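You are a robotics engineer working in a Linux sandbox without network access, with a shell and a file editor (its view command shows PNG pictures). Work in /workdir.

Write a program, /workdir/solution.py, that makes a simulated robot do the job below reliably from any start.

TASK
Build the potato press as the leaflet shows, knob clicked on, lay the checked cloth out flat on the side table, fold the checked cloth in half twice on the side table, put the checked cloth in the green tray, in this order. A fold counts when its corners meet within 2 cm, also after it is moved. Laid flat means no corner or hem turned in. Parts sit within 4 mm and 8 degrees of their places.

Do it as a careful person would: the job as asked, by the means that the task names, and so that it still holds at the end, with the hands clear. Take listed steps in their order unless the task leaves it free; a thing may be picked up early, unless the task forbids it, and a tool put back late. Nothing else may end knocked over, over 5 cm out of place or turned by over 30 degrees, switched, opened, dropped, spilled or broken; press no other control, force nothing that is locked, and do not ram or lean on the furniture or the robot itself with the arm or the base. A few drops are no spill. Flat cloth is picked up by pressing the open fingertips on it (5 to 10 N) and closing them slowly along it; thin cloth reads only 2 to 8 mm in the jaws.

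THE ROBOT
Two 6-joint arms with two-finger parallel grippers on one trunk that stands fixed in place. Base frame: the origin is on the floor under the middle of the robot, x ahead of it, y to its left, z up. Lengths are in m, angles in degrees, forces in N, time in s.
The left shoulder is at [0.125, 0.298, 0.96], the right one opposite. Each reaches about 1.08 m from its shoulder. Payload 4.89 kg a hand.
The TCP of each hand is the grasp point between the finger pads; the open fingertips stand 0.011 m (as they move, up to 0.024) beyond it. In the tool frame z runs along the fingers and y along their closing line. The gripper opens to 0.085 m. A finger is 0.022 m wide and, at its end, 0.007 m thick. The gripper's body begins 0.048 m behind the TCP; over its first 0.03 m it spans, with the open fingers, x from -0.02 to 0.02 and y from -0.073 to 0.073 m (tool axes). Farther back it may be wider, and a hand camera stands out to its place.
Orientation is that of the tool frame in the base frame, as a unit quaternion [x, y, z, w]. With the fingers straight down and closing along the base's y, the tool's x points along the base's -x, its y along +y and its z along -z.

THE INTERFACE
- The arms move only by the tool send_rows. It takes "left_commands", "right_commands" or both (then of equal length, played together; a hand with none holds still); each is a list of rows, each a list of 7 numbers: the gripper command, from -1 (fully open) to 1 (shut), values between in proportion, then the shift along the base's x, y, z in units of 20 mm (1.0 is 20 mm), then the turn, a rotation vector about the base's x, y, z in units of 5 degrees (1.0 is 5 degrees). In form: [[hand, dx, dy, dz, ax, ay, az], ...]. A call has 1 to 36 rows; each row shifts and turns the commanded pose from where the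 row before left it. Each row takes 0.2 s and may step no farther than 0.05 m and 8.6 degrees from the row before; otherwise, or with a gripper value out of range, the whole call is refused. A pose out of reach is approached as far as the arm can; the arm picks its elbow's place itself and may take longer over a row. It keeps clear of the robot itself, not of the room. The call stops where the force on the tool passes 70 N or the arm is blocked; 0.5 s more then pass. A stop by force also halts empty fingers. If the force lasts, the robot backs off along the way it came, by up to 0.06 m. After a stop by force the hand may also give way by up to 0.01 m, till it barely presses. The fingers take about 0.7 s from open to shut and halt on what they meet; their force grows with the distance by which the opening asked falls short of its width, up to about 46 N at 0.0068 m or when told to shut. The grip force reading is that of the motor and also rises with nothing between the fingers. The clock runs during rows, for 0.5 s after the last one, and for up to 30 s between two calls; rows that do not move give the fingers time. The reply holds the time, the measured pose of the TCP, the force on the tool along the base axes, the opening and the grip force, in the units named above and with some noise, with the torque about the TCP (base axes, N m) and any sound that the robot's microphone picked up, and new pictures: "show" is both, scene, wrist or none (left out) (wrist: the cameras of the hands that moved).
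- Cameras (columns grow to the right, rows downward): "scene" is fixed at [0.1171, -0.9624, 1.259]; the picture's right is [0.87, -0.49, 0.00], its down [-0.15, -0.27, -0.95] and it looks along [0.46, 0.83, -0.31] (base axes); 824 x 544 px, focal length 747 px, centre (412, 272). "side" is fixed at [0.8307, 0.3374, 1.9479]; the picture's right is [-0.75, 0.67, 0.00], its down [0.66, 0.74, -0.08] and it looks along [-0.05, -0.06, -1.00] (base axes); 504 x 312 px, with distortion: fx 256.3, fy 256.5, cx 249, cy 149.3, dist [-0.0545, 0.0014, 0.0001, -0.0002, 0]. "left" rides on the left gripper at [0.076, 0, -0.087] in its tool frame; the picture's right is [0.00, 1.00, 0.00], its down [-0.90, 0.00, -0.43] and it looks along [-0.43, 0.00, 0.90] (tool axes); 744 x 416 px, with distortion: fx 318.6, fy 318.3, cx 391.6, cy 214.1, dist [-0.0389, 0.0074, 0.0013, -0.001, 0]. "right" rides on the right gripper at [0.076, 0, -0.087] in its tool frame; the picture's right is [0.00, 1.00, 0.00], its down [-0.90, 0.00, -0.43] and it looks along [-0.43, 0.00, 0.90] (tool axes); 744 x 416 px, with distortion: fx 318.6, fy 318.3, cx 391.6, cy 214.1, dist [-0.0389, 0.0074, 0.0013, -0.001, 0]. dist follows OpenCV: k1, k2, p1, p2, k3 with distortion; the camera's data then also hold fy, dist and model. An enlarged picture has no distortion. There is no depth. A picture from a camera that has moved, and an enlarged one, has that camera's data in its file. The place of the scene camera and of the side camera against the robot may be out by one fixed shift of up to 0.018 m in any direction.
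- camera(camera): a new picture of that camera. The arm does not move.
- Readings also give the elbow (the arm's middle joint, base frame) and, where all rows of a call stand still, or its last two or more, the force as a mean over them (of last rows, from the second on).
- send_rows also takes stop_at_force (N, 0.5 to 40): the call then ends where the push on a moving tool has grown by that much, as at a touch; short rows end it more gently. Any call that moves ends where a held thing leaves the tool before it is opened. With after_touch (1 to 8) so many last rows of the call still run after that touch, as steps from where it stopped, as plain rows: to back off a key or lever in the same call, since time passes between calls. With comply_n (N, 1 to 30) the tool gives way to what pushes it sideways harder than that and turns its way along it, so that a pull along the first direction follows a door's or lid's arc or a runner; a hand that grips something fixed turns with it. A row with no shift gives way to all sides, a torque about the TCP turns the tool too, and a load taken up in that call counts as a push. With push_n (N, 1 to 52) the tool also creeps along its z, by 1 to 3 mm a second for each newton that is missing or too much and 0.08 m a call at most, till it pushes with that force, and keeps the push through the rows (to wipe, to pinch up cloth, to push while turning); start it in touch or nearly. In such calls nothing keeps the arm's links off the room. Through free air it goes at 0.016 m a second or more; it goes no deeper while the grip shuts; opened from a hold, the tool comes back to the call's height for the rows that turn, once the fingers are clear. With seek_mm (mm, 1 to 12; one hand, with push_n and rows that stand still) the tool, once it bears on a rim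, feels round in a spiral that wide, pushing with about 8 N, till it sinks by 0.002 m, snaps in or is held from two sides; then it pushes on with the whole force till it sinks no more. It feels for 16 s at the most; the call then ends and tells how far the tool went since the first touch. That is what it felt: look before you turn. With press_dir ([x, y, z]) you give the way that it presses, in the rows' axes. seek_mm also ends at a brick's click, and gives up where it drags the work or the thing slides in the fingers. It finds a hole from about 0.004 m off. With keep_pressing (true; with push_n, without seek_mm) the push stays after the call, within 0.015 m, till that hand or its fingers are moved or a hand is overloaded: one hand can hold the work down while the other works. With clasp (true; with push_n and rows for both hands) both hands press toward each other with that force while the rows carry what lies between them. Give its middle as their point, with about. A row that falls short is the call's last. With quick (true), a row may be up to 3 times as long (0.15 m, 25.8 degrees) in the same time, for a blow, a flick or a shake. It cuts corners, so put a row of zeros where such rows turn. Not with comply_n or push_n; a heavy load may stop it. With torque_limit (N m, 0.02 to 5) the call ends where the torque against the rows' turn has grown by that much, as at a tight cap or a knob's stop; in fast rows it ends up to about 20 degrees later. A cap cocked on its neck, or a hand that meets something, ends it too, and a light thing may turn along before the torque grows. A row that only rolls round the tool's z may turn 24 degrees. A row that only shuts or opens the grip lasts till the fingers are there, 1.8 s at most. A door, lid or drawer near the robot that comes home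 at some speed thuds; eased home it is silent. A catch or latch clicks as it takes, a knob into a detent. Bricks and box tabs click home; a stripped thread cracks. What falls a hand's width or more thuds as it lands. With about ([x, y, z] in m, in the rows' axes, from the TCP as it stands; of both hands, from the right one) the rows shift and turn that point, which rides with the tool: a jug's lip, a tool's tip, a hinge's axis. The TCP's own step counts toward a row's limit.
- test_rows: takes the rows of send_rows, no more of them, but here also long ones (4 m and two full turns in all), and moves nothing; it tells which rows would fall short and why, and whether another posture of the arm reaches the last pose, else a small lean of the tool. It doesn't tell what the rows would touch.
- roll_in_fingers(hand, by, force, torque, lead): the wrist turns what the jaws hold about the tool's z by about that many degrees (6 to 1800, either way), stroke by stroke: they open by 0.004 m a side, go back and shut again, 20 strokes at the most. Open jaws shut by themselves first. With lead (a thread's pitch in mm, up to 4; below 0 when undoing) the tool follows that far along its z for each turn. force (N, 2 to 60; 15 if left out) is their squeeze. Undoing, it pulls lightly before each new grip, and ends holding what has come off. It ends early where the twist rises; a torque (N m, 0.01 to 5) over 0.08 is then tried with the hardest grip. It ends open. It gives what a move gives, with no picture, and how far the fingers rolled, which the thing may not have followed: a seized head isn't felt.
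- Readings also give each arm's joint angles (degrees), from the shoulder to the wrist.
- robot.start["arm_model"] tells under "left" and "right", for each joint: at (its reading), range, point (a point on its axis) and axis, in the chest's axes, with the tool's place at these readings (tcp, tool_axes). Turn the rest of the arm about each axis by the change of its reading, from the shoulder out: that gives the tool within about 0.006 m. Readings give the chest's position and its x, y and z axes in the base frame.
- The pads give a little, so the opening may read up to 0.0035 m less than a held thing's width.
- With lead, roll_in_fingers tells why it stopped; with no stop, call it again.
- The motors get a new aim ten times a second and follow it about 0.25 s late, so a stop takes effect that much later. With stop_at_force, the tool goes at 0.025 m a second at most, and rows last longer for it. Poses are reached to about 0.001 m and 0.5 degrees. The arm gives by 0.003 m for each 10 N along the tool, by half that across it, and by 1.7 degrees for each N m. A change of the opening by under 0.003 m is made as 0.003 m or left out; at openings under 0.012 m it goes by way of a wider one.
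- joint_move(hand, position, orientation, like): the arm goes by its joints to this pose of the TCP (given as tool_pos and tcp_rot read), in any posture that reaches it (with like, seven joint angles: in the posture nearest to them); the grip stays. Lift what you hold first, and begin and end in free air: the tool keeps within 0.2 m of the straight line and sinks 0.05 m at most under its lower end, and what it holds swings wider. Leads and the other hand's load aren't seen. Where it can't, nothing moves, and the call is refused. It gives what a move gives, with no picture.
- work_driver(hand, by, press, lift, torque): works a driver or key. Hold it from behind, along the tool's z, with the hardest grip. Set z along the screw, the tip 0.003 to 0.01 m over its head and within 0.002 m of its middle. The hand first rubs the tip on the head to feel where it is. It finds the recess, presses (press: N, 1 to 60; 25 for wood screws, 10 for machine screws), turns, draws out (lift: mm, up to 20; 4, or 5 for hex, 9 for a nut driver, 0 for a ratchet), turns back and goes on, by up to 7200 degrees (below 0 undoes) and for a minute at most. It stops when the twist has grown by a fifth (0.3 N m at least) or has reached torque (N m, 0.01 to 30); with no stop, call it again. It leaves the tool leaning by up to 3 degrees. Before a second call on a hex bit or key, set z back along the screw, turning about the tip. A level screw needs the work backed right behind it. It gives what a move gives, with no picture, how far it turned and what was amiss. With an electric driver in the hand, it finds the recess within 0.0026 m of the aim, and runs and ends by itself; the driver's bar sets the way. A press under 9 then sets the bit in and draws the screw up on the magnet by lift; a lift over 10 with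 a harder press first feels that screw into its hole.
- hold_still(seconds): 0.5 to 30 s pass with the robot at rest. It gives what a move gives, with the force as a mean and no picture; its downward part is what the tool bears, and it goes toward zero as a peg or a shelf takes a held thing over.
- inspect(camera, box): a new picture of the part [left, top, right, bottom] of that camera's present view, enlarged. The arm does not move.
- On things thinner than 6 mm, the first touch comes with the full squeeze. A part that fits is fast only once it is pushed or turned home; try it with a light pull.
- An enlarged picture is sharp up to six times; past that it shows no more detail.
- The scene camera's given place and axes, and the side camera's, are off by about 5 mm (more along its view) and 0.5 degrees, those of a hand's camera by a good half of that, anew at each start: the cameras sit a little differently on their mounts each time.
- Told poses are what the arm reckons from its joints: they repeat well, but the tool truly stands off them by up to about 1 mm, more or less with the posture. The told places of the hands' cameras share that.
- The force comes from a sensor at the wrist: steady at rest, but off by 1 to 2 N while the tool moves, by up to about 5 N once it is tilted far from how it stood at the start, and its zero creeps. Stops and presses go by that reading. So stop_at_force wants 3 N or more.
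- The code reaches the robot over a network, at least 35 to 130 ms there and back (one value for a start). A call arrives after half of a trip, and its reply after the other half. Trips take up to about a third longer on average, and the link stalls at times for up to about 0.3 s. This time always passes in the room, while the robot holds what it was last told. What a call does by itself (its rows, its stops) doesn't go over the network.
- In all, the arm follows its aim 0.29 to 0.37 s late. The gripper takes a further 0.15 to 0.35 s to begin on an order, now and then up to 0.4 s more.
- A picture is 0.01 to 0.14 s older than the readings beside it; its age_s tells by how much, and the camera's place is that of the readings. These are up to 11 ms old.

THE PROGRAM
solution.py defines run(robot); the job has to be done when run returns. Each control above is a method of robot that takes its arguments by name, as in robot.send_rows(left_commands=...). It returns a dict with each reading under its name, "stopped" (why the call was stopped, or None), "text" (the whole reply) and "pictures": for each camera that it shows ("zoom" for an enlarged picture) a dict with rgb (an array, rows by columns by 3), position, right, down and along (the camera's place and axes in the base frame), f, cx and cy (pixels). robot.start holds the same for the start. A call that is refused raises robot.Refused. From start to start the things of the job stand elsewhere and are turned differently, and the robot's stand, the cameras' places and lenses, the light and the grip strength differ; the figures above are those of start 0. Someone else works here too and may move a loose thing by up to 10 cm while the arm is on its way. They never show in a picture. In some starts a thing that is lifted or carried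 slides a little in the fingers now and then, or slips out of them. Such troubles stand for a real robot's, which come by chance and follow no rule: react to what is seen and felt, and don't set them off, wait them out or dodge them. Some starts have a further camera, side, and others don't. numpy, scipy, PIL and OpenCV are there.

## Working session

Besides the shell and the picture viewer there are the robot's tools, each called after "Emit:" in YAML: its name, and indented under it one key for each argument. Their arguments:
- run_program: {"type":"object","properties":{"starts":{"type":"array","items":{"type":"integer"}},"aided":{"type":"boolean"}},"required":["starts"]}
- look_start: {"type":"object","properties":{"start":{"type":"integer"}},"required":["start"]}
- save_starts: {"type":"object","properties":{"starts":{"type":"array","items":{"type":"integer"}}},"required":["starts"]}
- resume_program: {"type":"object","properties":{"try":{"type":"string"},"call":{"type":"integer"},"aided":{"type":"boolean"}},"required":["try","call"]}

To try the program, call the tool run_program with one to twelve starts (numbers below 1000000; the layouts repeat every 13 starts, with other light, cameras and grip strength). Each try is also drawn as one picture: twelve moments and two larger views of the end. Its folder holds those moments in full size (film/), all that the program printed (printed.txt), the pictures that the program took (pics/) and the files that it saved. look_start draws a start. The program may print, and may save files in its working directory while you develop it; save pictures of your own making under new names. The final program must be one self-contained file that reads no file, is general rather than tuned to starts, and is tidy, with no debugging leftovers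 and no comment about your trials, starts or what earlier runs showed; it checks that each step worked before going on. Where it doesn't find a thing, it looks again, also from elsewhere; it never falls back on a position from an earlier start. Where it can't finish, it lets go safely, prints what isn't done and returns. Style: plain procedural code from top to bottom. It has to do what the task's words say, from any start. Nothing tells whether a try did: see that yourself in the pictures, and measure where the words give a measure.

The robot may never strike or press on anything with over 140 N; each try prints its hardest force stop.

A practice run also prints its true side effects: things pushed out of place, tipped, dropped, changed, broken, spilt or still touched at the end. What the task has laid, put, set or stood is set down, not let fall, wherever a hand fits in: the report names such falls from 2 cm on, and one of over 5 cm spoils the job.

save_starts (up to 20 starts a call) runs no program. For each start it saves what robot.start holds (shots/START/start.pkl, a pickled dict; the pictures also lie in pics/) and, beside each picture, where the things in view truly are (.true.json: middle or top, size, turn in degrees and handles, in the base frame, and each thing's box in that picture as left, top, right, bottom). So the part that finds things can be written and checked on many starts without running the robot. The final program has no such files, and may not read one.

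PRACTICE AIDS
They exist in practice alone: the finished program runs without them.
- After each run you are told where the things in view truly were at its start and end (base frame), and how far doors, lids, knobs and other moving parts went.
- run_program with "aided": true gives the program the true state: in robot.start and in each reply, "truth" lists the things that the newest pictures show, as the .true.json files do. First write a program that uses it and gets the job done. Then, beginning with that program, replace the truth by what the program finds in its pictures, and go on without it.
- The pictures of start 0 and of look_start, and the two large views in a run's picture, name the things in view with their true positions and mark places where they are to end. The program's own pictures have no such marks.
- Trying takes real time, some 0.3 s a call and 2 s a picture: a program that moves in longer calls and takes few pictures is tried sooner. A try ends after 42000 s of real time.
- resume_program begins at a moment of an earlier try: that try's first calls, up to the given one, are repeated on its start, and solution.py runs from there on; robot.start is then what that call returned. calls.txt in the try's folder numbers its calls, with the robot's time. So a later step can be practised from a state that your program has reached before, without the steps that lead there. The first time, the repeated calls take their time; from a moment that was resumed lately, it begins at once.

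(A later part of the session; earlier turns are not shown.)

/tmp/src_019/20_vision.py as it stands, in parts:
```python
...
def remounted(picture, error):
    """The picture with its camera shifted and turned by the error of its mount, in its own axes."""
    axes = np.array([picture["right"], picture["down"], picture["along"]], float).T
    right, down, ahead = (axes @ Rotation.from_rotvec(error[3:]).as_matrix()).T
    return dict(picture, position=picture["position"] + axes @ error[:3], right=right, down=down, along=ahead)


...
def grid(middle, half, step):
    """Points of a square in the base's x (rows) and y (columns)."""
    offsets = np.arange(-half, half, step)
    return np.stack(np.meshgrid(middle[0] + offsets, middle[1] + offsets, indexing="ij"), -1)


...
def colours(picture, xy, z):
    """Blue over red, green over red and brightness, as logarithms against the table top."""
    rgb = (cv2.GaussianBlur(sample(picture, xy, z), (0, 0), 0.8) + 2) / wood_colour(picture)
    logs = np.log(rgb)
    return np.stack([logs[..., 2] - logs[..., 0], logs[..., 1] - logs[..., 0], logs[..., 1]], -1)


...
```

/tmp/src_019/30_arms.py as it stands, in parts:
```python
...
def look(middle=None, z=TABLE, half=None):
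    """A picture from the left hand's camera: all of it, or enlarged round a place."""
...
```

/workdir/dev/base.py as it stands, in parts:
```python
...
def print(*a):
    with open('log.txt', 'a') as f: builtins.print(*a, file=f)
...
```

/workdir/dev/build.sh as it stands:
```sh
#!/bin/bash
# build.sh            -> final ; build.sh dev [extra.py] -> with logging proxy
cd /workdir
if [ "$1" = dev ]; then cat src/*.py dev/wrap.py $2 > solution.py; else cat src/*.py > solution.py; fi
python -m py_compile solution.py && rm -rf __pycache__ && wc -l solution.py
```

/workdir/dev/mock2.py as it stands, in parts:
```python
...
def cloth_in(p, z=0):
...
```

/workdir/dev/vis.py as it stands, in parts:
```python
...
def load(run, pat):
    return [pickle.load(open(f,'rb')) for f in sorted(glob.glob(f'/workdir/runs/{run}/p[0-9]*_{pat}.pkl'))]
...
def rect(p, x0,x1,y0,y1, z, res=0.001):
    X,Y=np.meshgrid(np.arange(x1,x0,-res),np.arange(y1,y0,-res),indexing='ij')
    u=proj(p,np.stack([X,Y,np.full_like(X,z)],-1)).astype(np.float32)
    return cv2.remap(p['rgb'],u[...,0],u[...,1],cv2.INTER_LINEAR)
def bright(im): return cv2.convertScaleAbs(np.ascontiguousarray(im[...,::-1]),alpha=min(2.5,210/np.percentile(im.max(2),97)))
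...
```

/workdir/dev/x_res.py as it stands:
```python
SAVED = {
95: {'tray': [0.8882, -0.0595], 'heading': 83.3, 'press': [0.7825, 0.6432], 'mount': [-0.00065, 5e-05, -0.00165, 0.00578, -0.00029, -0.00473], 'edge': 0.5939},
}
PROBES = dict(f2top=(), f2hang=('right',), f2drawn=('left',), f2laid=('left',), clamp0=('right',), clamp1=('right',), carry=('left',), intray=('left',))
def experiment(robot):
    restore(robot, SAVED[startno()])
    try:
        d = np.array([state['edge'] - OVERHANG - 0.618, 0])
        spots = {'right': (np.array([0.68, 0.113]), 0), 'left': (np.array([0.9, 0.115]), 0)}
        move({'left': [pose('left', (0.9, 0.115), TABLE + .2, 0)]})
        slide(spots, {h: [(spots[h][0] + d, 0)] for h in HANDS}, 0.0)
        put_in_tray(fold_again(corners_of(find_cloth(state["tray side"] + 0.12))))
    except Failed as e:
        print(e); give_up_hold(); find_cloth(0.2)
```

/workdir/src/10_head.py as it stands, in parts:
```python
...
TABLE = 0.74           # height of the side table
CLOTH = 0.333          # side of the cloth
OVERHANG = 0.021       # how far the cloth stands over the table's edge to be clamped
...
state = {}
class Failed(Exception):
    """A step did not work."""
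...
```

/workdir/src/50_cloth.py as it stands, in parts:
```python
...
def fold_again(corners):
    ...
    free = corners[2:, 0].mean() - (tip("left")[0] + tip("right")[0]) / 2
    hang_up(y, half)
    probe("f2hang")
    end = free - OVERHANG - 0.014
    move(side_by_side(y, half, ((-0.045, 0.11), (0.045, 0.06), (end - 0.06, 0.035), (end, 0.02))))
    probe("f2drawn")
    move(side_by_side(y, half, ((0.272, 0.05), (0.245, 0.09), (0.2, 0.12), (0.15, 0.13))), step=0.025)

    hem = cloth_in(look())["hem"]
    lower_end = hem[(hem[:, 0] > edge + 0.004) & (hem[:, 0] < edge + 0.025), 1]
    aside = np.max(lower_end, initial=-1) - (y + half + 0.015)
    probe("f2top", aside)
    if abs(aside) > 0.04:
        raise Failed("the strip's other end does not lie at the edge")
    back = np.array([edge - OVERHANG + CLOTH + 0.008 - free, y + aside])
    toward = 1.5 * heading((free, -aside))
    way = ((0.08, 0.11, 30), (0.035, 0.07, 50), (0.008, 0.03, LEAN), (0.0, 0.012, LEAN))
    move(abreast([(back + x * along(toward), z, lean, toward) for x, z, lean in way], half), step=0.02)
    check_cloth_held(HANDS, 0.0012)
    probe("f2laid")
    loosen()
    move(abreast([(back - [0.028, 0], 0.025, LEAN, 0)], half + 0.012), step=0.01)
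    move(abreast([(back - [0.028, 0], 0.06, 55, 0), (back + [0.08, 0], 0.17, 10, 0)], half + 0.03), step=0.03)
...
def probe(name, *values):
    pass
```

```bash
cd /workdir; cat src/20_vision.py src/25_flat_vision.py; cat src/40_press.py
```

```text
# ---------------------------------------------------------------- pictures

def remounted(picture, error):
    """The picture with its camera shifted and turned by the error of its mount, in its own axes."""
    axes = np.array([picture["right"], picture["down"], picture["along"]], float).T
    right, down, ahead = (axes @ Rotation.from_rotvec(error[3:]).as_matrix()).T
    return dict(picture, position=picture["position"] + axes @ error[:3], right=right, down=down, along=ahead)


def project(picture, xy, z):
    """Pixels at which points at height z show."""
    xy = np.asarray(xy, float)
    ray = np.concatenate([xy, np.full_like(xy[..., :1], z)], -1) - picture["position"]
    depth = np.maximum(ray @ picture["along"], 1e-3)
    x, y = ray @ picture["right"] / depth, ray @ picture["down"] / depth
    k1, k2, p1, p2, _ = picture.get("dist", (0, 0, 0, 0, 0))
    r2 = np.minimum(x * x + y * y, 3.0)
    gain = 1 + k1 * r2 + k2 * r2 * r2
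    x, y = x * gain + 2 * p1 * x * y + p2 * (r2 + 2 * x * x), y * gain + p1 * (r2 + 2 * y * y) + 2 * p2 * x * y
    return np.stack([x * picture["f"] + picture["cx"], y * picture.get("fy", picture["f"]) + picture["cy"]], -1)


def unproject(picture, pixels, z):
    """Where pixels of an enlarged picture lie at height z."""
    x, y = ((pixels - [picture["cx"], picture["cy"]]) / picture["f"]).T
    ray = np.outer(x, picture["right"]) + np.outer(y, picture["down"]) + picture["along"]
    return picture["position"][:2] + ray[:, :2] * ((z - picture["position"][2]) / ray[:, 2:])


def sample(picture, xy, z):
    """Colours of a grid of points at height z; NaN where the picture does not show them."""
    pixels = project(picture, xy, z).astype(np.float32)
    rgb = np.asarray(picture["rgb"], np.float32)
    return cv2.remap(rgb, pixels[..., 0], pixels[..., 1], cv2.INTER_LINEAR, borderValue=(np.nan,) * 3)


def grid(middle, half, step):
    """Points of a square in the base's x (rows) and y (columns)."""
    offsets = np.arange(-half, half, step)
    return np.stack(np.meshgrid(middle[0] + offsets, middle[1] + offsets, indexing="ij"), -1)


def wood_colour(picture):
    """Colour of the table top in this picture: that of its most common orange."""
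    rgb = cv2.blur(np.asarray(picture["rgb"], np.float32), (5, 5))[::4, ::4].reshape(-1, 3) + 2
    blue, green = np.log(rgb[:, 2] / rgb[:, 0]), np.log(rgb[:, 1] / rgb[:, 0])
    orange = (blue < -0.55) & (green > -0.6) & (green < -0.1) & (rgb[:, 0] > 0.4 * np.percentile(rgb[:, 0], 95))
    if orange.sum() < 50:
        return np.median(rgb, 0)
    orange &= blue < np.percentile(blue[orange], 25) + 0.2
    return np.median(rgb[orange], 0)


def colours(picture, xy, z):
    """Blue over red, green over red and brightness, as logarithms against the table top."""
    rgb = (cv2.GaussianBlur(sample(picture, xy, z), (0, 0), 0.8) + 2) / wood_colour(picture)
    logs = np.log(rgb)
    return np.stack([logs[..., 2] - logs[..., 0], logs[..., 1] - logs[..., 0], logs[..., 1]], -1)


def ring_mean(values, inner, outer, step):
    offsets = np.arange(-int(outer / step), int(outer / step) + 1) * step
    radius = np.hypot(*np.meshgrid(offsets, offsets))
    kernel = ((radius >= inner) & (radius <= outer)).astype(np.float32)
    return cv2.filter2D(values.astype(np.float32), -1, kernel / kernel.sum(), borderType=cv2.BORDER_CONSTANT)


def spot(picture, name, rise=0.0, near=None, avoid=()):
    """The place that looks most like a round thing, but for those to avoid, and how much so (0 to 1)."""
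    look, step = LOOKS[name], 0.002
    height, radius = look["rings"][0]
    xy = grid(picture["position"][:2] + 0.15 * picture["along"][:2], 0.45, step) if near is None else grid(near, 0.19, step)
    seen = np.nan_to_num(colours(picture, xy, TABLE + rise + height))
    own = seen[..., 1] < -0.4 if name == "knob" else seen[..., 0] > 0.2
    filled = ring_mean(own, *look["patch"], step)
    free = 1 - ring_mean(own, radius + 0.003, radius + 0.009, step)
    spread = (0.6, 0.4, 0.8) if name == "knob" else (0.2, 0.15, 0.4)
    off = (ring_mean(seen, *look["patch"], step) - look["colour"]) / spread
    wood = (np.abs(colours(picture, xy, TABLE)[..., :2]) < (0.25, 0.15)).all(-1)
    on_table = np.clip(ring_mean(wood, radius + 0.006, radius + 0.03, step) * (2.5 + 25 * rise), 0, 1)
    score = filled ** 2 * free * on_table * np.exp(-0.5 * (off ** 2).sum(-1))
    for place in avoid:
        score[np.linalg.norm(xy - place, axis=-1) < 0.05] = 0
    best = np.unravel_index(np.argmax(score), score.shape)
    return xy[best], float(score[best])


def outline(picture, name, middle, rise=0.0, search=0.012):
    """Fit a round thing's outline. Gives its middle, the share of the outline found, and its pixels."""
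    look = LOOKS[name]
    eye = picture["position"]
    z = TABLE + rise + look["rings"][0][0]
    scales = np.array([(eye[2] - z) / (eye[2] - TABLE - rise - height) for height, _ in look["rings"]])
    radii = scales * [radius for _, radius in look["rings"]]
    normals = along(np.arange(0, 360, 4.0))
    weights = np.array(look["edge"]) / wood_colour(picture)
    middle = np.array(middle, float)
    for reach in (search, search / 2, search / 5):
        middles = eye[:2] + np.outer(scales, middle - eye[:2])
        outermost = np.argmax(normals @ middles.T + radii, 1)
        points = middles[outermost] + radii[outermost, None] * normals
        steps = np.arange(-reach - 0.001, reach + 0.001, 0.0002)
        profiles = sample(picture, points[:, None] + steps[:, None] * normals[:, None], z) @ weights
        fall = -np.gradient(cv2.GaussianBlur(profiles, (0, 0), sigmaX=2.5, sigmaY=0.6), axis=1)
        fall = np.nan_to_num(fall)[:, 5:-5]
        offsets, strength = steps[5:-5][np.argmax(fall, 1)], fall.max(1)
        usable = strength > max(0.0015, 0.15 * np.percentile(strength, 80))
        if usable.sum() < 15:
            return middle, 0.0, None
        fit = least_squares(lambda v: np.append((normals @ v[:2] + v[2] - offsets)[usable], 1.5 * v[2]),
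                            np.zeros(3), loss="soft_l1" if reach == search else "cauchy", f_scale=reach / 8).x
        middle += fit[:2]
    good = usable & (np.abs(normals @ fit[:2] + fit[2] - offsets) < 0.0008)
    if abs(fit[2]) > 0.002:
        return middle, 0.0, None
    return middle, float(good.mean()), project(picture, (points + offsets[:, None] * normals)[good], z)


def mount_error(views, middle):
    """The error of the camera's mount under which all views of the lid agree, and what misfit stays."""
    height, radius = LOOKS["lid"]["rings"][0]

    def misfit(v):
        rims = [unproject(remounted(picture, v[:6]), pixels, TABLE + height) for picture, pixels in views]
        return np.concatenate([np.linalg.norm(rim - v[6:8], axis=1) - radius - v[8] for rim in rims])

    prior = np.array([0.4, 0.4, 0.4, 0.2, 0.2, 0.2, 0, 0, 3])
    fit = least_squares(lambda v: np.append(misfit(v), prior * v), [0, 0, 0, 0, 0, 0, *middle, 0], x_scale=0.001).x
    return fit[:6], float(np.sqrt(np.mean(misfit(fit) ** 2)))


def greenness(seen):
    return seen[..., 1] - 0.5 * seen[..., 0]


def largest_patch(mask, xy, weights):
    """Outline and filled mask of the connected patch that holds the most weight."""
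    mask = cv2.morphologyEx(mask.astype(np.uint8), cv2.MORPH_OPEN, np.ones((3, 3), np.uint8))
    count, labels = cv2.connectedComponents(mask)
    totals = np.bincount(labels.ravel(), weights.ravel(), count)[1:]
    if not totals.any():
        return np.zeros((0, 2)), np.zeros_like(mask)
    contours, _ = cv2.findContours(np.uint8(labels == 1 + np.argmax(totals)), cv2.RETR_EXTERNAL, cv2.CHAIN_APPROX_NONE)
    columns, rows = contours[0][:, 0].T
    return xy[rows, columns], cv2.drawContours(np.zeros_like(mask), contours, 0, 1, -1)


def front_edge(picture):
    """The x of the table's front edge: where the wood begins, seen from the robot."""
    xy = grid(picture["position"][:2], 0.2, 0.001)
    tints = colours(picture, xy, TABLE)[..., 0]
    shown = np.isfinite(tints).any(1)
    tint, x = np.nanmedian(tints[shown], axis=1), xy[shown, 0, 0]
    first = np.argmax(np.convolve(tint < 0.2, np.ones(12), "valid") == 12)
    if first < 6:
        return None
    near = slice(first - 6, first + 7)
    return float(x[near][np.argmin(np.gradient(tint[near]))])


def tray_in(picture):
    """The tray's middle and the heading of its sides, or None."""
    xy = grid(picture["position"][:2] + 0.15 * picture["along"][:2], 0.4, 0.002)
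    mask = greenness(np.nan_to_num(colours(picture, xy, TABLE + RIM))) > 0.15
    rim, _ = largest_patch(mask, xy, mask)
    if len(rim) < 100:
        return None
    middle, sides, angle = cv2.minAreaRect(rim.astype(np.float32))
    return (np.array(middle), angle) if np.abs(np.subtract(sides, TRAY)).max() < 0.02 else None


def cloth_in(picture, z=TABLE + 0.002):
    """The cloth's outline over the table, its area, and how much of a small disc it covers at each point.

    That share is a half along a straight hem and a quarter at a square corner.
    """
    step = 0.001
    xy = grid(picture["position"][:2] + 0.1 * picture["along"][:2], 0.36, step)
    seen = np.nan_to_num(colours(picture, xy, z))
    woven = (seen[..., 0] > 0.3) & (greenness(seen) < 0.06) & (xy[..., 0] > state["edge"])
    checks = cv2.erode(np.uint8(woven & (seen[..., 0] > 1.05)), np.ones((3, 3), np.uint8))
    woven &= cv2.distanceTransform(1 - checks, cv2.DIST_L2, 3) < 0.055 / step
    hem, filled = largest_patch(woven, xy, checks)
    rows, columns = np.round((hem - xy[0, 0]) / step).astype(int).T
    return dict(hem=hem, cover=ring_mean(filled, 0, 0.018, step)[rows, columns], area=filled.sum() * step ** 2,
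                middle=xy[filled > 0].mean(0) if len(hem) else None)


def outmost_tip(cloth, toward, away_from=None):
    """The pointed part of the cloth's outline that sticks out farthest toward a heading."""
    score = cloth["hem"] @ along(toward) - 0.6 * np.maximum(cloth["cover"] - 0.34, 0)
    if away_from is not None:
        score[np.linalg.norm(cloth["hem"] - away_from, axis=1) < 0.06] = -np.inf
    near = np.linalg.norm(cloth["hem"] - cloth["hem"][np.argmax(score)], axis=1) < 0.008
    return cloth["hem"][near][np.argmin(cloth["cover"][near])]


def corners_of(cloth):
    """Corners of the four straight lines that fit the outline: near right, near left, far left, far right."""
    middle, _, angle = cv2.minAreaRect(cloth["hem"].astype(np.float32))
    lines = []
    for bearing in wrap(angle, 90) + np.array([-90, 180, 90, 0]):
        out, sideways = (cloth["hem"] - middle) @ along(bearing), (cloth["hem"] - middle) @ along(bearing + 90)
        on_side = (out > 0) & (np.abs(sideways) < 0.8 * np.abs(sideways).max())
        slope, offset = np.polyfit(sideways[on_side], out[on_side], 1)
        lines.append(np.append(along(bearing) - slope * along(bearing + 90), -offset))
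    crossings = np.cross(lines, np.roll(lines, -1, axis=0))
    return middle + crossings[:, :2] / crossings[:, 2:]


def sides_of(corners):
    """Lengths of the near, left, far and right side."""
    return np.linalg.norm(corners - np.roll(corners, -1, axis=0), axis=1)


def corner_gaps(cloth, corners):
    """How far the outline falls short of each corner."""
    return np.linalg.norm(cloth["hem"][:, None] - corners, axis=2).min(0)


# ---------------------------------------------------------------- the press

def find_parts(name, rise=0.0, others=()):
    """Roughly where a round thing is, and where those of the others are that show in the same picture."""
    avoid = state["ruled out"] + ([] if state["press"] is None else [state["press"]])

    def recognise(picture):
        middle, score = spot(picture, name, rise, avoid=avoid)
        if score > LOOKS[name]["least"] - 2 * rise:
            found = [spot(picture, other, avoid=avoid) for other in others]
            return middle, [place for place, score in found if score > 0.5]

    try:
        return search(name, recognise, LOOKOUTS)
    except Failed:
        state["ruled out"] = []
        raise


def calibrate():
    """Learn how the left camera sits on its mount, from four views of the lid."""
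    z = TABLE + LOOKS["lid"]["rings"][0][0]
    for _ in range(4):
        middle, _ = find_parts("lid")
        views = []
        for yaw, ahead, depth in ((80, 0, 0.27), (80, 0.085, 0.23), (-80, 0.085, 0.23), (-80, 0, 0.27)):
            picture = look_over(middle, z, yaw, ahead, depth, 0.07)
            middle, share, pixels = outline(picture, "lid", middle, search=0.016)
            if share < 0.6:
                break
            views.append((picture, pixels))
        else:
            error, misfit = mount_error(views, middle)
            if misfit < 0.0005:
                state["mount"] = error
                return
    raise Failed("the views of the lid do not agree")


def free_yaw(middle, others):
    """The turn of the hand over a part that keeps its fingers and camera farthest from other things."""
    def room(yaw):
        outermost = middle + np.array([0.06, 0.06, -0.085])[:, None] * along(yaw + np.array([90, -90, 0]))
        nearest = min(distance(point, other) for point in outermost for other in others)
        return min(nearest, 0.1) - 1e-4 * abs(yaw + 45)

    return max(range(-90, 90, 15), key=room)


def take(name, middle, rise, others):
    """Grip a part. Gives its place and the height of the fingertips over its foot."""
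    part = PARTS[name]
    top = TABLE + rise + part["top"]
    yaw = free_yaw(middle, others) if others else -80
    depth = max(0.22, ABOVE_PRESS + 0.111 - top)
    picture = look_over(middle, top, yaw, 0.04, depth, LOOKS[name]["rings"][0][1] + 0.03, part["opening"])
    middle, share, _ = outline(picture, name, middle, rise, 0.015)
    if share < 0.55:
        state["ruled out"].append(middle)
        raise Failed(f"the {name} is not where it was")

    grasp = pose("left", middle, TABLE + rise + part["grip"], yaw)
    move({"left": [(np.append(middle, z), grasp[1]) for z in (max(ABOVE_PRESS, top + 0.03), top + 0.012)]}, step=0.03)
    again, share, _ = outline(look(), name, middle, rise, 0.008)
    if share < 0.6 or distance(again, middle) > 0.003:
        raise Failed(f"the {name} has moved")
    if move({"left": [grasp]}, step=0.01, stop_at_force=6) and tip("left")[2] > grasp[0][2] + 0.004:
        raise Failed(f"the fingers met something over the {name}")
    set_fingers(["left"], [0.0])
    state["taken from"] = tip("left"), turn_of("left")
    check_held(name)
    return tip("left")[2] - TABLE - rise


def check_held(name):
    if abs(width("left") - PARTS[name]["width"]) > 0.004:
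        raise Failed(f"the {name} is not in the fingers")


def let_go(name):
    set_fingers(["left"], [min(OPEN, PARTS[name]["width"] + 0.016)])
    state["taken from"] = None
    move({"left": shifted("left", [0, 0, 0.04])}, step=0.025)


def put_back(name):
    """Set a part that is still in the fingers down where it was taken, and free the hand."""
    if state["taken from"]:
        set_fingers(["left"], [0.0] * 4)
    if state["taken from"] and width("left") > 0.008:
        point, turn = state["taken from"]
        if distance(tip("left"), point) > 0.025:
            above = point + [0, 0, 0.15]
            move({"left": shifted("left", [0, 0, above[2] - tip("left")[2]]) + [(above, turn), (point + [0, 0, 0.025], turn)]}, step=0.03)
        move({"left": [(point - [0, 0, 0.005], turn)]}, step=0.005, stop_at_force=5)
    let_go(name)


def aim_at_press(name, z, turn):
    """With a part in hand at height z, find the middle of what it goes onto."""
    onto, rise, top = PARTS[name]["onto"]
    beside = 0.06 * unit(turn.apply([-1, 0, 0])[:2])
    for _ in range(3):
        move({"left": [(np.append(state["press"] + beside, z), turn)]}, step=0.04)
        check_held(name)
        picture = look(state["press"], TABLE + top, 0.065)
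        middle, share, _ = outline(picture, onto, state["press"], rise, 0.015)
        stayed = state["axis"] is not None and distance(middle, state["axis"]) < 0.003
        if share > (0.35 if stayed else 0.55):
            state["press"] = state["axis"] = state["axis"] if stayed else middle
            pin, share, _ = outline(picture, "pin", middle, PARTS["plunger"]["rise"], 0.004)
            if name in ("lid", "knob") and share > 0.6 and distance(pin, middle) < 0.004:
                return pin if name == "knob" else (pin + state["axis"]) / 2
            return state["axis"]
        move({"left": shifted("left", np.append(beside, 0.06))})
        middle, score = spot(look(), onto, rise, near=state["press"])
        if score < 0.2:
            break
        state["press"] = middle
    state["press"] = None
    raise Failed("the press is not where it was")


def put_on(name, grip):
    """Carry the part in hand to the press and lower it till it sits; the knob is pressed till it clicks."""
    part = PARTS[name]
    clear = TABLE + part["onto"][2] + grip
    seat = TABLE + part["rise"] + grip
    turn = pose("left", state["press"], seat, -80)[1] if turn_of("left").apply([0, 0, 1])[2] < -0.999 else turn_of("left")
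    move({"left": shifted("left", [0, 0, max(clear + 0.04, TABLE + 0.115 + grip) - tip("left")[2]])}, step=0.04)
    check_held(name)
    for attempt in range(3):
        aim = aim_at_press(name, tip("left")[2], turn)
        move({"left": [(np.append(aim, z), turn) for z in (clear + 0.03, clear + 0.012)]}, step=0.03)
        check_held(name)
        touched = any(move({"left": [(np.append(aim, z), turn)]}, step=0.005, stop_at_force=5) for z in (seat + 0.01, seat - 0.008))
        if touched and tip("left")[2] > seat + (0.004 if attempt else 0.02):
            press_down(["left"], 10, 3, seek_mm=5)
        if touched and -0.006 < tip("left")[2] - seat < 0.02 and (name != "knob" or click()):
            return
        move({"left": shifted("left", [0, 0, clear + 0.04 - tip("left")[2]])}, step=0.02)
    raise Failed(f"the {name} does not go into its place")


def click():
    """Press the knob home. Tells whether it was heard to click."""
    for force in (35, 52):
        if "snap" not in state["now"]["text"]:
            press_down(["left"], force, 10)
    return "snap" in state["now"]["text"]


def sits_in_press(name):
    """Look whether a part stands at its height and in the middle of the press."""
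    part = PARTS[name]
    raise_hands(["left"])
    picture = look_over(state["press"], TABLE + part["rise"] + part["top"], -80, 0.02, 0.19, 0.07, OPEN)
    middle, share, _ = outline(picture, "pin" if name == "plunger" else name, state["press"], part["rise"], 0.008)
    return share > 0.55 and distance(middle, state["press"]) < 0.007


def build_press():
    calibrate()
    names = list(PARTS)
    for index, name in enumerate(names):
        part, on_press, trouble = PARTS[name], False, None
        state["ruled out"] = []
        for _ in range(8):
            try:
                if state["press"] is None:
                    state["press"], _ = find_parts(*part["onto"][:2])
                if on_press:
                    on_press = False
                    grip = take(name, state["press"], part["rise"], [])
                else:
                    middle, others = find_parts(name, others=names[index + 1:])
                    grip = take(name, middle, 0.0, others + [state["press"]])
                put_on(name, grip)
                let_go(name)
                if name == "knob" or sits_in_press(name):
                    break
                on_press, trouble = True, f"the {name} does not sit right"
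            except Failed as reason:
                trouble = reason
                put_back(name)
        else:
            raise Failed(trouble)
    find_built_press()


def find_built_press():
    """Look closely where the finished press stands; if it is not there, search for it by its knob."""
    rise = PARTS["lid"]["rise"]
    raise_hands(["left"])
    for _ in range(4):
        picture = look_over(state["press"], TABLE + rise, -80, 0.02, 0.24, 0.08, OPEN)
        middle, share, _ = outline(picture, "lid", state["press"], rise, 0.02)
        if share > 0.55:
            state["press"] = middle
            return
        state["ruled out"].append(state["press"])
        state["press"], _ = find_parts("knob", PARTS["knob"]["rise"])
    raise Failed("the press is not to be seen")


def make_room():
    """Slide the press to the left, in the fork of the open fingers, where it stands in the cloth's way."""
    for _ in range(4):
        press, goal = state["press"], state["tray side"] + 0.58
        if press[1] > goal - 0.02:
            return
        way = np.clip(heading((state["edge"] + 0.19 - press[0], goal - press[1])), 80, 100)
        end = press + along(way) * (goal - press[1]) / along(way)[1]

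        def fork(behind, z):
            return pose("left", behind, z, way - 180, 45, way)

        raise_hands(["left"])
        move({"left": [fork(press - 0.07 * along(way), ABOVE_PRESS + 0.03)]}, opening=0.06)
        move({"left": [fork(press - 0.07 * along(way), TABLE + z) for z in (0.05, 0.018)]}, step=0.025)
        move({"left": [fork(end - 0.038 * along(way), TABLE + 0.018)]}, step=0.012)
        move({"left": [fork(end - 0.075 * along(way), z) for z in (TABLE + 0.02, ABOVE_PRESS + 0.03)]}, step=0.03)
        move({"left": [pose("left", end - 0.075 * along(way), ABOVE_PRESS + 0.03, -80)]})
        state["press"], state["ruled out"] = end, []
        find_built_press()
    raise Failed("the press stays in the cloth's way")
```

```bash
cd /workdir; ls dev; cat dev/sum.py; cat dev/sheet.py; ls runs/025_start95
```

```text
base.py
build.sh
cmp.py
crop.py
e1.py
e10.py
e11.py
e2.py
e3.py
e4.py
e5.py
e6.py
e7.py
e8.py
e9.py
ears.py
ears2.py
kin.py
lib.py
mock.py
mock2.py
mont.py
res.py
sheet.py
sum.py
t1.py
t10.py
t11.py
t12.py
t2.py
t3.py
t4.py
t5.py
t6.py
t7.py
t8.py
t9.py
vis.py
wrap.py
x_ear.py
x_half.py
x_kin.py
x_press.py
x_res.py
"""sum.py RUN [starts] : compact fold summary"""
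import sys,glob,re,numpy as np
run=sys.argv[1]; sel=sys.argv[2].split(',') if len(sys.argv)>2 else None
for d in sorted(glob.glob(f'/workdir/runs/{run}_*'),key=lambda d:int(d.split('start')[-1].split('_')[0])):
    n=d.split('start')[-1]
    if sel and n not in sel: continue
    out=[]
    for l in open(d+'/log.txt'):
        if l.startswith('CLOTH'):
            t=l.split(); c=np.array(eval(t[3])); tag=t[1].replace('findcloth-','').replace('Z','')
            if tag=='layflat': out.append('L%s'%t[2]+(':'+','.join(map(str,c[:,2])) if float(t[2])>.9 else ''))
            elif tag in('foldonce','undone','arched'):
                o=np.argsort(c[:,0]); f=lambda a,b:(lambda v:'%d,%d,%d'%tuple(v))((c[a]-c[b])*(1 if c[a,2]>=c[b,2] else -1)); out.append('%s[%s %s]'%(tag[:5],f(*o[:2]),f(*o[2:])))
            else:
                D=np.linalg.norm(c[:,None]-c,axis=2).max(); Dx=np.linalg.norm(c[:,None,:2]-c[:,:2],axis=2).max()
                out.append('%s=%d/%d'%(tag,D,Dx)+('(%d,%d,%d)'%tuple(np.ptp(c,axis=0)) if tag in('foldagain','putintray') else ''))
        elif re.search(r'set_fingers/pinch/\S+ 1 |set_fingers/put_in',l) and l.startswith('  ') and 'pic' not in l:
            out.append(l.split()[2].split('/')[-1].replace('take_','').replace('fold_','f')[:4]+'w'+','.join(re.findall(r' w([\d.]+)',l)))
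        elif l.startswith('FAIL') and not re.match(r'FAIL (pinch|build|lay_flat)',l): out.append('<'+l.split()[1]+':'+l.split(']',1)[1].strip()[-24:][:24]+'>' if 'stopped' not in l else '<'+l.split()[1]+':'+l.split('):')[1][:22]+'>')
        elif l.startswith('OK corner_height'): out.append('h%.0f'%(1000*float(l.split()[-1])))
        elif l.startswith('OK fetch'): out.append('fetch')
        elif l.startswith('OK smooth'): out.append('iron')
        elif l.startswith('OK draw_out'): out.append('draw')
    print(n,' '.join(out))
import sys; sys.path.insert(0,'/workdir/dev')
from vis import *
import os
run, pats, cols, W = sys.argv[1], sys.argv[2].split(','), int(sys.argv[3]), int(sys.argv[4])
sel = sys.argv[5].split(',') if len(sys.argv) > 5 else None
ims=[]
for d in sorted(glob.glob(f'/workdir/runs/{run}_*'), key=lambda d:int(d.split('start')[-1].split('_')[0])):
    n=d.split('start')[-1]
    if sel and n not in sel: continue
    for f in sorted(glob.glob(d+'/p[0-9]*.pkl')):
        nm=os.path.basename(f)[:-4].split('_',1)[1]
        if nm in pats:
            im=bgr(pickle.load(open(f,'rb'))); im=cv2.resize(im,(W,int(W*im.shape[0]/im.shape[1])),interpolation=cv2.INTER_AREA)
            im=cv2.convertScaleAbs(im,alpha=min(2,200/np.percentile(im.max(2),95)))
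            cv2.putText(im,n+' '+os.path.basename(f)[1:-4],(4,14),0,0.45,(0,255,255),1); ims.append(im)
tile(ims,cols); print(len(ims))
calls.txt
film
film.png
log.txt
p001_restore-experiment.pkl
p002_findcloth-experiment.pkl
p003_findcloth-experimentZ.pkl
p004_clamp0r.pkl
p005_clamp1r.pkl
p006_f2hangr.pkl
p007_f2drawnl.pkl
p008_foldagain-experiment.pkl
p009_findcloth-experiment.pkl
p010_findcloth-experimentZ.pkl
pics
printed.txt
solution.py
```

```bash
cd /workdir; cat dev/vis.py | head -60; python dev/sheet.py 025 foldagain-experiment,f2drawnl,f2hangr,clamp1r 2 600; tail -25 runs/025_start95/log.txt | cut -c1-200
```

```text
import numpy as np, cv2, pickle, glob
def load(run, pat):
    return [pickle.load(open(f,'rb')) for f in sorted(glob.glob(f'/workdir/runs/{run}/p[0-9]*_{pat}.pkl'))]
def proj(p, X):
    d = np.asarray(X,float) - p['position']
    z = d @ p['along']; x = d @ p['right'] / z; y = d @ p['down'] / z
    if 'dist' in p:
        k1,k2,p1,p2,_ = p['dist']; r2=x*x+y*y; s=1+k1*r2+k2*r2*r2
        x,y = x*s+2*p1*x*y+p2*(r2+2*x*x), y*s+p1*(r2+2*y*y)+2*p2*x*y
    return np.stack([x*p['f']+p['cx'], y*p.get('fy',p['f'])+p['cy']],-1)
def tr(p,name):
    for t in p['truth'] or []:
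        if t['name']==name: return t
def bgr(p): return np.ascontiguousarray(p['rgb'][:,:,::-1])
def tile(ims, cols, f='/workdir/m.png'):
    H=max(i.shape[0] for i in ims); W=max(i.shape[1] for i in ims)
    ims=[cv2.copyMakeBorder(i if i.ndim==3 else cv2.cvtColor(i,cv2.COLOR_GRAY2BGR),0,H-i.shape[0],0,W-i.shape[1],0) for i in ims]
    while len(ims)%cols: ims.append(np.zeros_like(ims[0]))
    cv2.imwrite(f,np.vstack([np.hstack(ims[i:i+cols]) for i in range(0,len(ims),cols)]))
def rect(p, x0,x1,y0,y1, z, res=0.001):
    X,Y=np.meshgrid(np.arange(x1,x0,-res),np.arange(y1,y0,-res),indexing='ij')
    u=proj(p,np.stack([X,Y,np.full_like(X,z)],-1)).astype(np.float32)
    return cv2.remap(p['rgb'],u[...,0],u[...,1],cv2.INTER_LINEAR)
def bright(im): return cv2.convertScaleAbs(np.ascontiguousarray(im[...,::-1]),alpha=min(2.5,210/np.percentile(im.max(2),97)))
import json,os
def start(n):
    s=pickle.load(open(f'/workdir/shots/{n}/start.pkl','rb')); T={}
    for c in ('scene','side','left','right'):
        f=f'/workdir/shots/{n}/pics/000_{c}.true.json'
        if os.path.exists(f):
            for t in json.load(open(f))['things']: T[t['name']]=t
    return s,T
4
  458.7 #28 fold_again/experiment 16 l [878,259,760] F[-1,-2,1] w2.3 r [879,148,759] F[2,5,-1] w2.3  
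  pic 7 f2drawnl call 29
CLOTH f2drawn 0.46 [[580,246,-15],[580,254,-5],[879,271,40],[878,268,35]]
  461.6 #30 fold_again/experiment 10 l [743,260,869] F[0,-1,0] w2.3 r [743,148,871] F[2,0,0] w2.3  
  pic 8 foldagain-experiment call 31
OK cloth_in [] 0.282
VALUE f2top [40]
CLOTH f2top 0.3 [[580,245,-16],[580,254,-5],[743,272,150],[743,269,145]]
FAIL fold_again [] the strip's other end does not lie at the edge
  464.1 #32 give_up_hold/experiment 7 l [914,318,760] F[-1,-6,1] w2.3 r [913,209,759] F[2,10,-1] w2.3  
  466.5 #33 set_fingers/release/give_up_hold 1 l [915,318,760] F[0,1,1] w40.3 r [913,210,759] F[2,2,-1] w40.3  
  468.1 #34 release/give_up_hold/experiment 4 l [914,320,841] F[1,1,1] w40.3 r [914,208,839] F[2,2,-1] w40.3  
OK give_up_hold [] 
  469.2 #35 raise_hands/park/find_cloth 2 r [914,208,906] F[2,2,-1] w40.3  
  473.2 #36 park/find_cloth/experiment 16 r [550,-300,990] F[1,0,0] w85.1  
  474.4 #37 raise_hands/search/find_cloth 2 l [914,320,905] F[1,1,0] w40.3  
  477.5 #38 search/find_cloth/experiment 12 l [714,200,1131] F[1,0,0] w85.1  
  pic 9 findcloth-experiment call 39
OK cloth_in [] 0.523
OK tray_in [] ([0.8858, -0.0582], 83.4)
  479.0 #40 find_cloth/experiment 2 l [696,231,1154] F[0,0,1] w85.1  
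  pic 10 findcloth-experimentZ call 41
CLOTH findcloth-experimentZ 0.52 [[607,281,1],[617,290,8],[949,334,1],[937,331,3]]
OK cloth_in [] 0.519
END 479.0
```

View /workdir/m.png

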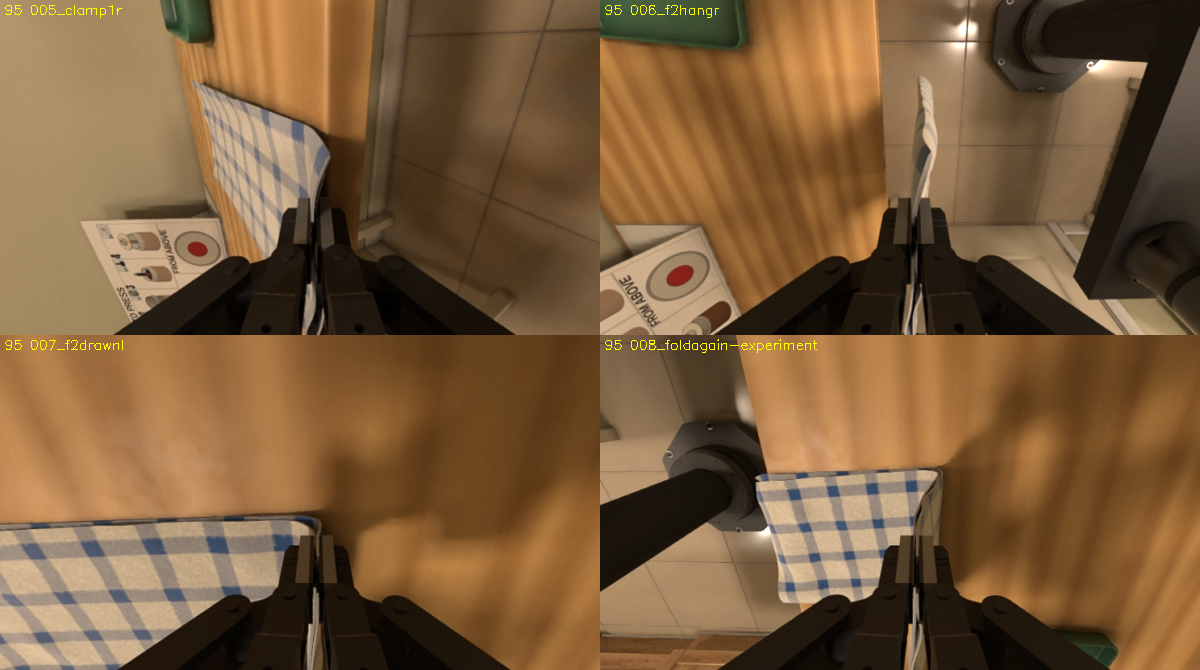

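```bash
cd /workdir; cat >> src/25_flat_vision.py <<'EOF'
EOF
python - <<'EOF'
import re
p='/workdir/src/25_flat_vision.py'
s=open(p).read()
s=s.replace('''def outmost_tip(''','''def left_side_in(picture, place):
    """The y of the cloth's left side about a place, where the cloth's tint gives way to the wood's; or None."""
    xy = grid(place, 0.06, 0.001)[40:80]
    tint = np.nan_to_num(colours(picture, xy, TABLE + 0.005)[..., 0]).mean(0)
    cloth, wood = tint[:20].min(), np.median(tint[-20:])
    return xy[0, np.flatnonzero(tint > (cloth + wood) / 2)[-1], 1] if cloth > wood + 0.15 else None


def outmost_tip(''')
open(p,'w').write(s)
EOF
cat > /tmp/t.py <<'EOF'
import sys,pickle,glob
src=''.join(open(f).read() for f in sorted(glob.glob('/workdir/src/*.py')))
exec(src)
p=pickle.load(open('/workdir/runs/025_start95/p008_foldagain-experiment.pkl','rb'))
state['edge']=p['edge']; pic=remounted(p,p['mount'])
for x in (0.02,0.03,0.06,0.1): print(x,left_side_in(pic,(p['edge']+x,0.275)))
xy = grid((p['edge']+.03,.275), 0.06, 0.001)[40:80]
print(np.round(colours(pic,xy,TABLE+.005)[...,0].mean(0)[::3],2))
sys.path.insert(0,'/workdir/dev')
import vis
im=vis.bright(vis.rect(pic,0.54,0.80,0.05,0.33,0.744,0.0004))
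for t in p['truth']:
    if 'own_corners' in t:
        for c in t['own_corners']:
            cv2.circle(im,(int((0.33-c[1])/.0004),int((0.8-c[0])/.0004)),4,(0,0,255),-1)
cv2.line(im,(0,int((.8-p['edge'])/.0004)),(700,int((.8-p['edge'])/.0004)),(0,255,0))
cv2.imwrite('/workdir/m.png',im)
EOF
python /tmp/t.py
```

```text
0.02 0.26200000000000007
0.03 0.26300000000000007
0.06 0.26500000000000007
0.1 0.26600000000000007
[0.8  0.8  0.8  0.79 0.79 0.8  0.85 1.07 1.15 1.15 1.03 0.84 0.8  0.81
 0.9  1.1  0.6  0.44 0.43 0.43 0.42 0.4  0.4  0.4  0.4  0.39 0.37 0.36
 0.37 0.39 0.4  0.4  0.39 0.37 0.36 0.34 0.34 0.32 0.31 0.3 ]
```

View /workdir/m.png

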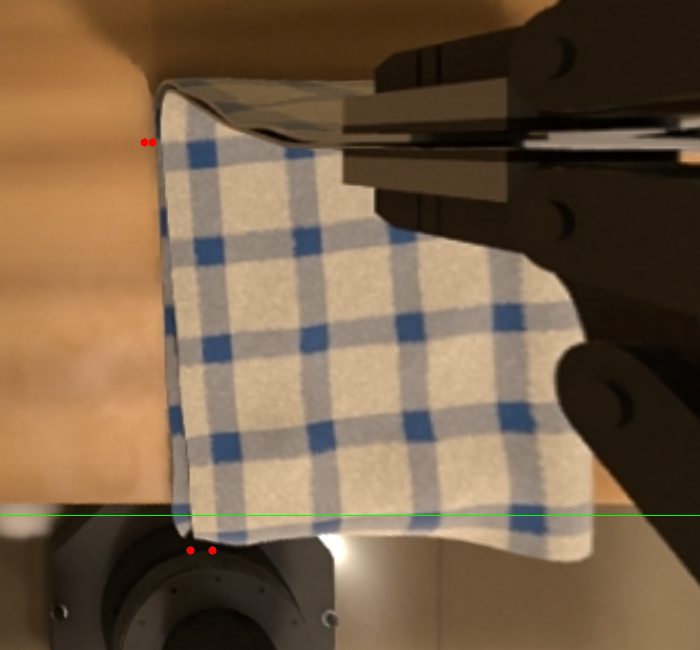

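```bash
cd /workdir; python - <<'EOF'
p='/workdir/src/50_cloth.py'
s=open(p).read()
old=s[s.index('    hem = cloth_in(look())["hem"]\n'):s.index('    back = np.array([edge - OVERHANG + CLOTH')]
new='''    lower_side = left_side_in(look(), (edge + 0.028, y + half + 0.015))
    if lower_side is None:
        raise Failed("the strip's other end does not lie at the edge")
    aside = 1.15 * (lower_side - y - half - 0.017)
    probe("f2top", aside)
'''
s=s.replace(old,new)
open(p,'w').write(s)
EOF
dev/build.sh dev dev/x_res.py
```

```text
1238 solution.py
```

Emit:
resume_program:
  try: "018_start95"
  call: 216
  aided: true

```text
start 95: the program ran to its end; ended at 526 s after 65 calls; force stops 0; side effects: none; picture: runs/026_start95/film.png
truly, at the start (base frame, m): press beaker middle [0.765, 0.409, 0.777], turned 36.0 degrees; press sieve middle [0.895, 0.638, 0.775], turned -49.0 degrees; press plunger middle [0.773, 0.607, 0.789], turned 89.0 degrees; guide lid middle [0.663, 0.624, 0.751], turned -162.0 degrees; press knob middle [0.652, 0.451, 0.755], turned 24.0 degrees; checked cloth middle [0.819, 0.182, 0.76], its own corners [[0.744, 0.226, 0.741], [0.78, 0.135, 0.741], [0.916, 0.113, 0.741], [0.9, 0.333, 0.741]], 31% lying open; side table top [0.895, 0.2, 0.74], turned -90.0 degrees; cloth tray top [0.889, -0.061, 0.744], turned -97.0 degrees; green tray middle [0.889, -0.061, 0.752], turned -97.0 degrees
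truly, at the end (base frame, m): press beaker middle [0.783, 0.644, 0.777], turned 37.0 degrees; press sieve middle [0.782, 0.643, 0.805], turned -95.0 degrees; guide lid middle [0.783, 0.643, 0.845], turned 164.0 degrees; press knob middle [0.783, 0.644, 0.873], turned -11.0 degrees; checked cloth middle [0.893, -0.056, 0.748], its own corners [[0.813, 0.026, 0.745], [0.828, 0.028, 0.748], [0.816, 0.026, 0.753], [0.818, 0.023, 0.752]], 26% lying open; side table top [0.895, 0.2, 0.74], turned -90.0 degrees; cloth tray top [0.889, -0.061, 0.744], turned -96.0 degrees; green tray middle [0.889, -0.061, 0.752], turned -96.0 degrees
```

```bash
cd /workdir; grep -E "CLOTH|VALUE|FAIL|sides_of|STOP|ODD" runs/026_start95/log.txt | cut -c1-200; cat runs/026_start95/printed.txt; python dev/sheet.py 026 f2laidl,findcloth-foldagainZ,carryl,intrayl,findcloth-putintrayZ,clamp1r 3 440
```

```text
CLOTH findcloth-experimentZ 0.49 [[912,262,6],[909,269,3],[574,274,-2],[579,271,-3]]
CLOTH clamp0 0.49 [[912,262,6],[909,269,3],[574,274,-2],[579,271,-3]]
CLOTH clamp1 0.49 [[911,263,6],[907,270,3],[577,273,18],[582,270,14]]
CLOTH f2hang 0.06 [[519,256,3],[512,261,7],[539,271,338],[538,267,333]]
CLOTH f2drawn 0.46 [[581,252,-15],[581,259,-8],[879,271,40],[878,267,36]]
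VALUE f2top [-11]
CLOTH f2top 0.29 [[581,252,-15],[580,259,-8],[744,272,151],[743,269,146]]
CLOTH f2laid 0.25 [[577,252,-11],[578,259,-4],[573,258,24],[579,255,20]]
CLOTH findcloth-foldagainZ 0.26 [[579,253,-14],[579,260,-7],[567,258,3],[573,256,2]]
OK sides_of [] [0.1719, 0.1449, 0.1744, 0.1554]
CLOTH clamp0 0.26 [[579,253,-14],[579,260,-7],[567,258,3],[573,256,2]]
CLOTH clamp1 0.26 [[583,246,9],[583,256,9],[569,256,21],[574,253,16]]
CLOTH carry 0.11 [[1010,-6,190],[1011,5,190],[997,6,202],[1002,3,197]]
CLOTH intray 0.24 [[839,12,25],[841,23,25],[831,24,40],[834,21,34]]
CLOTH findcloth-putintrayZ 0.26 [[813,26,5],[828,28,8],[816,26,13],[818,23,12]]
OK sides_of [] [0.1762, 0.1855, 0.1749, 0.1743]
7
```

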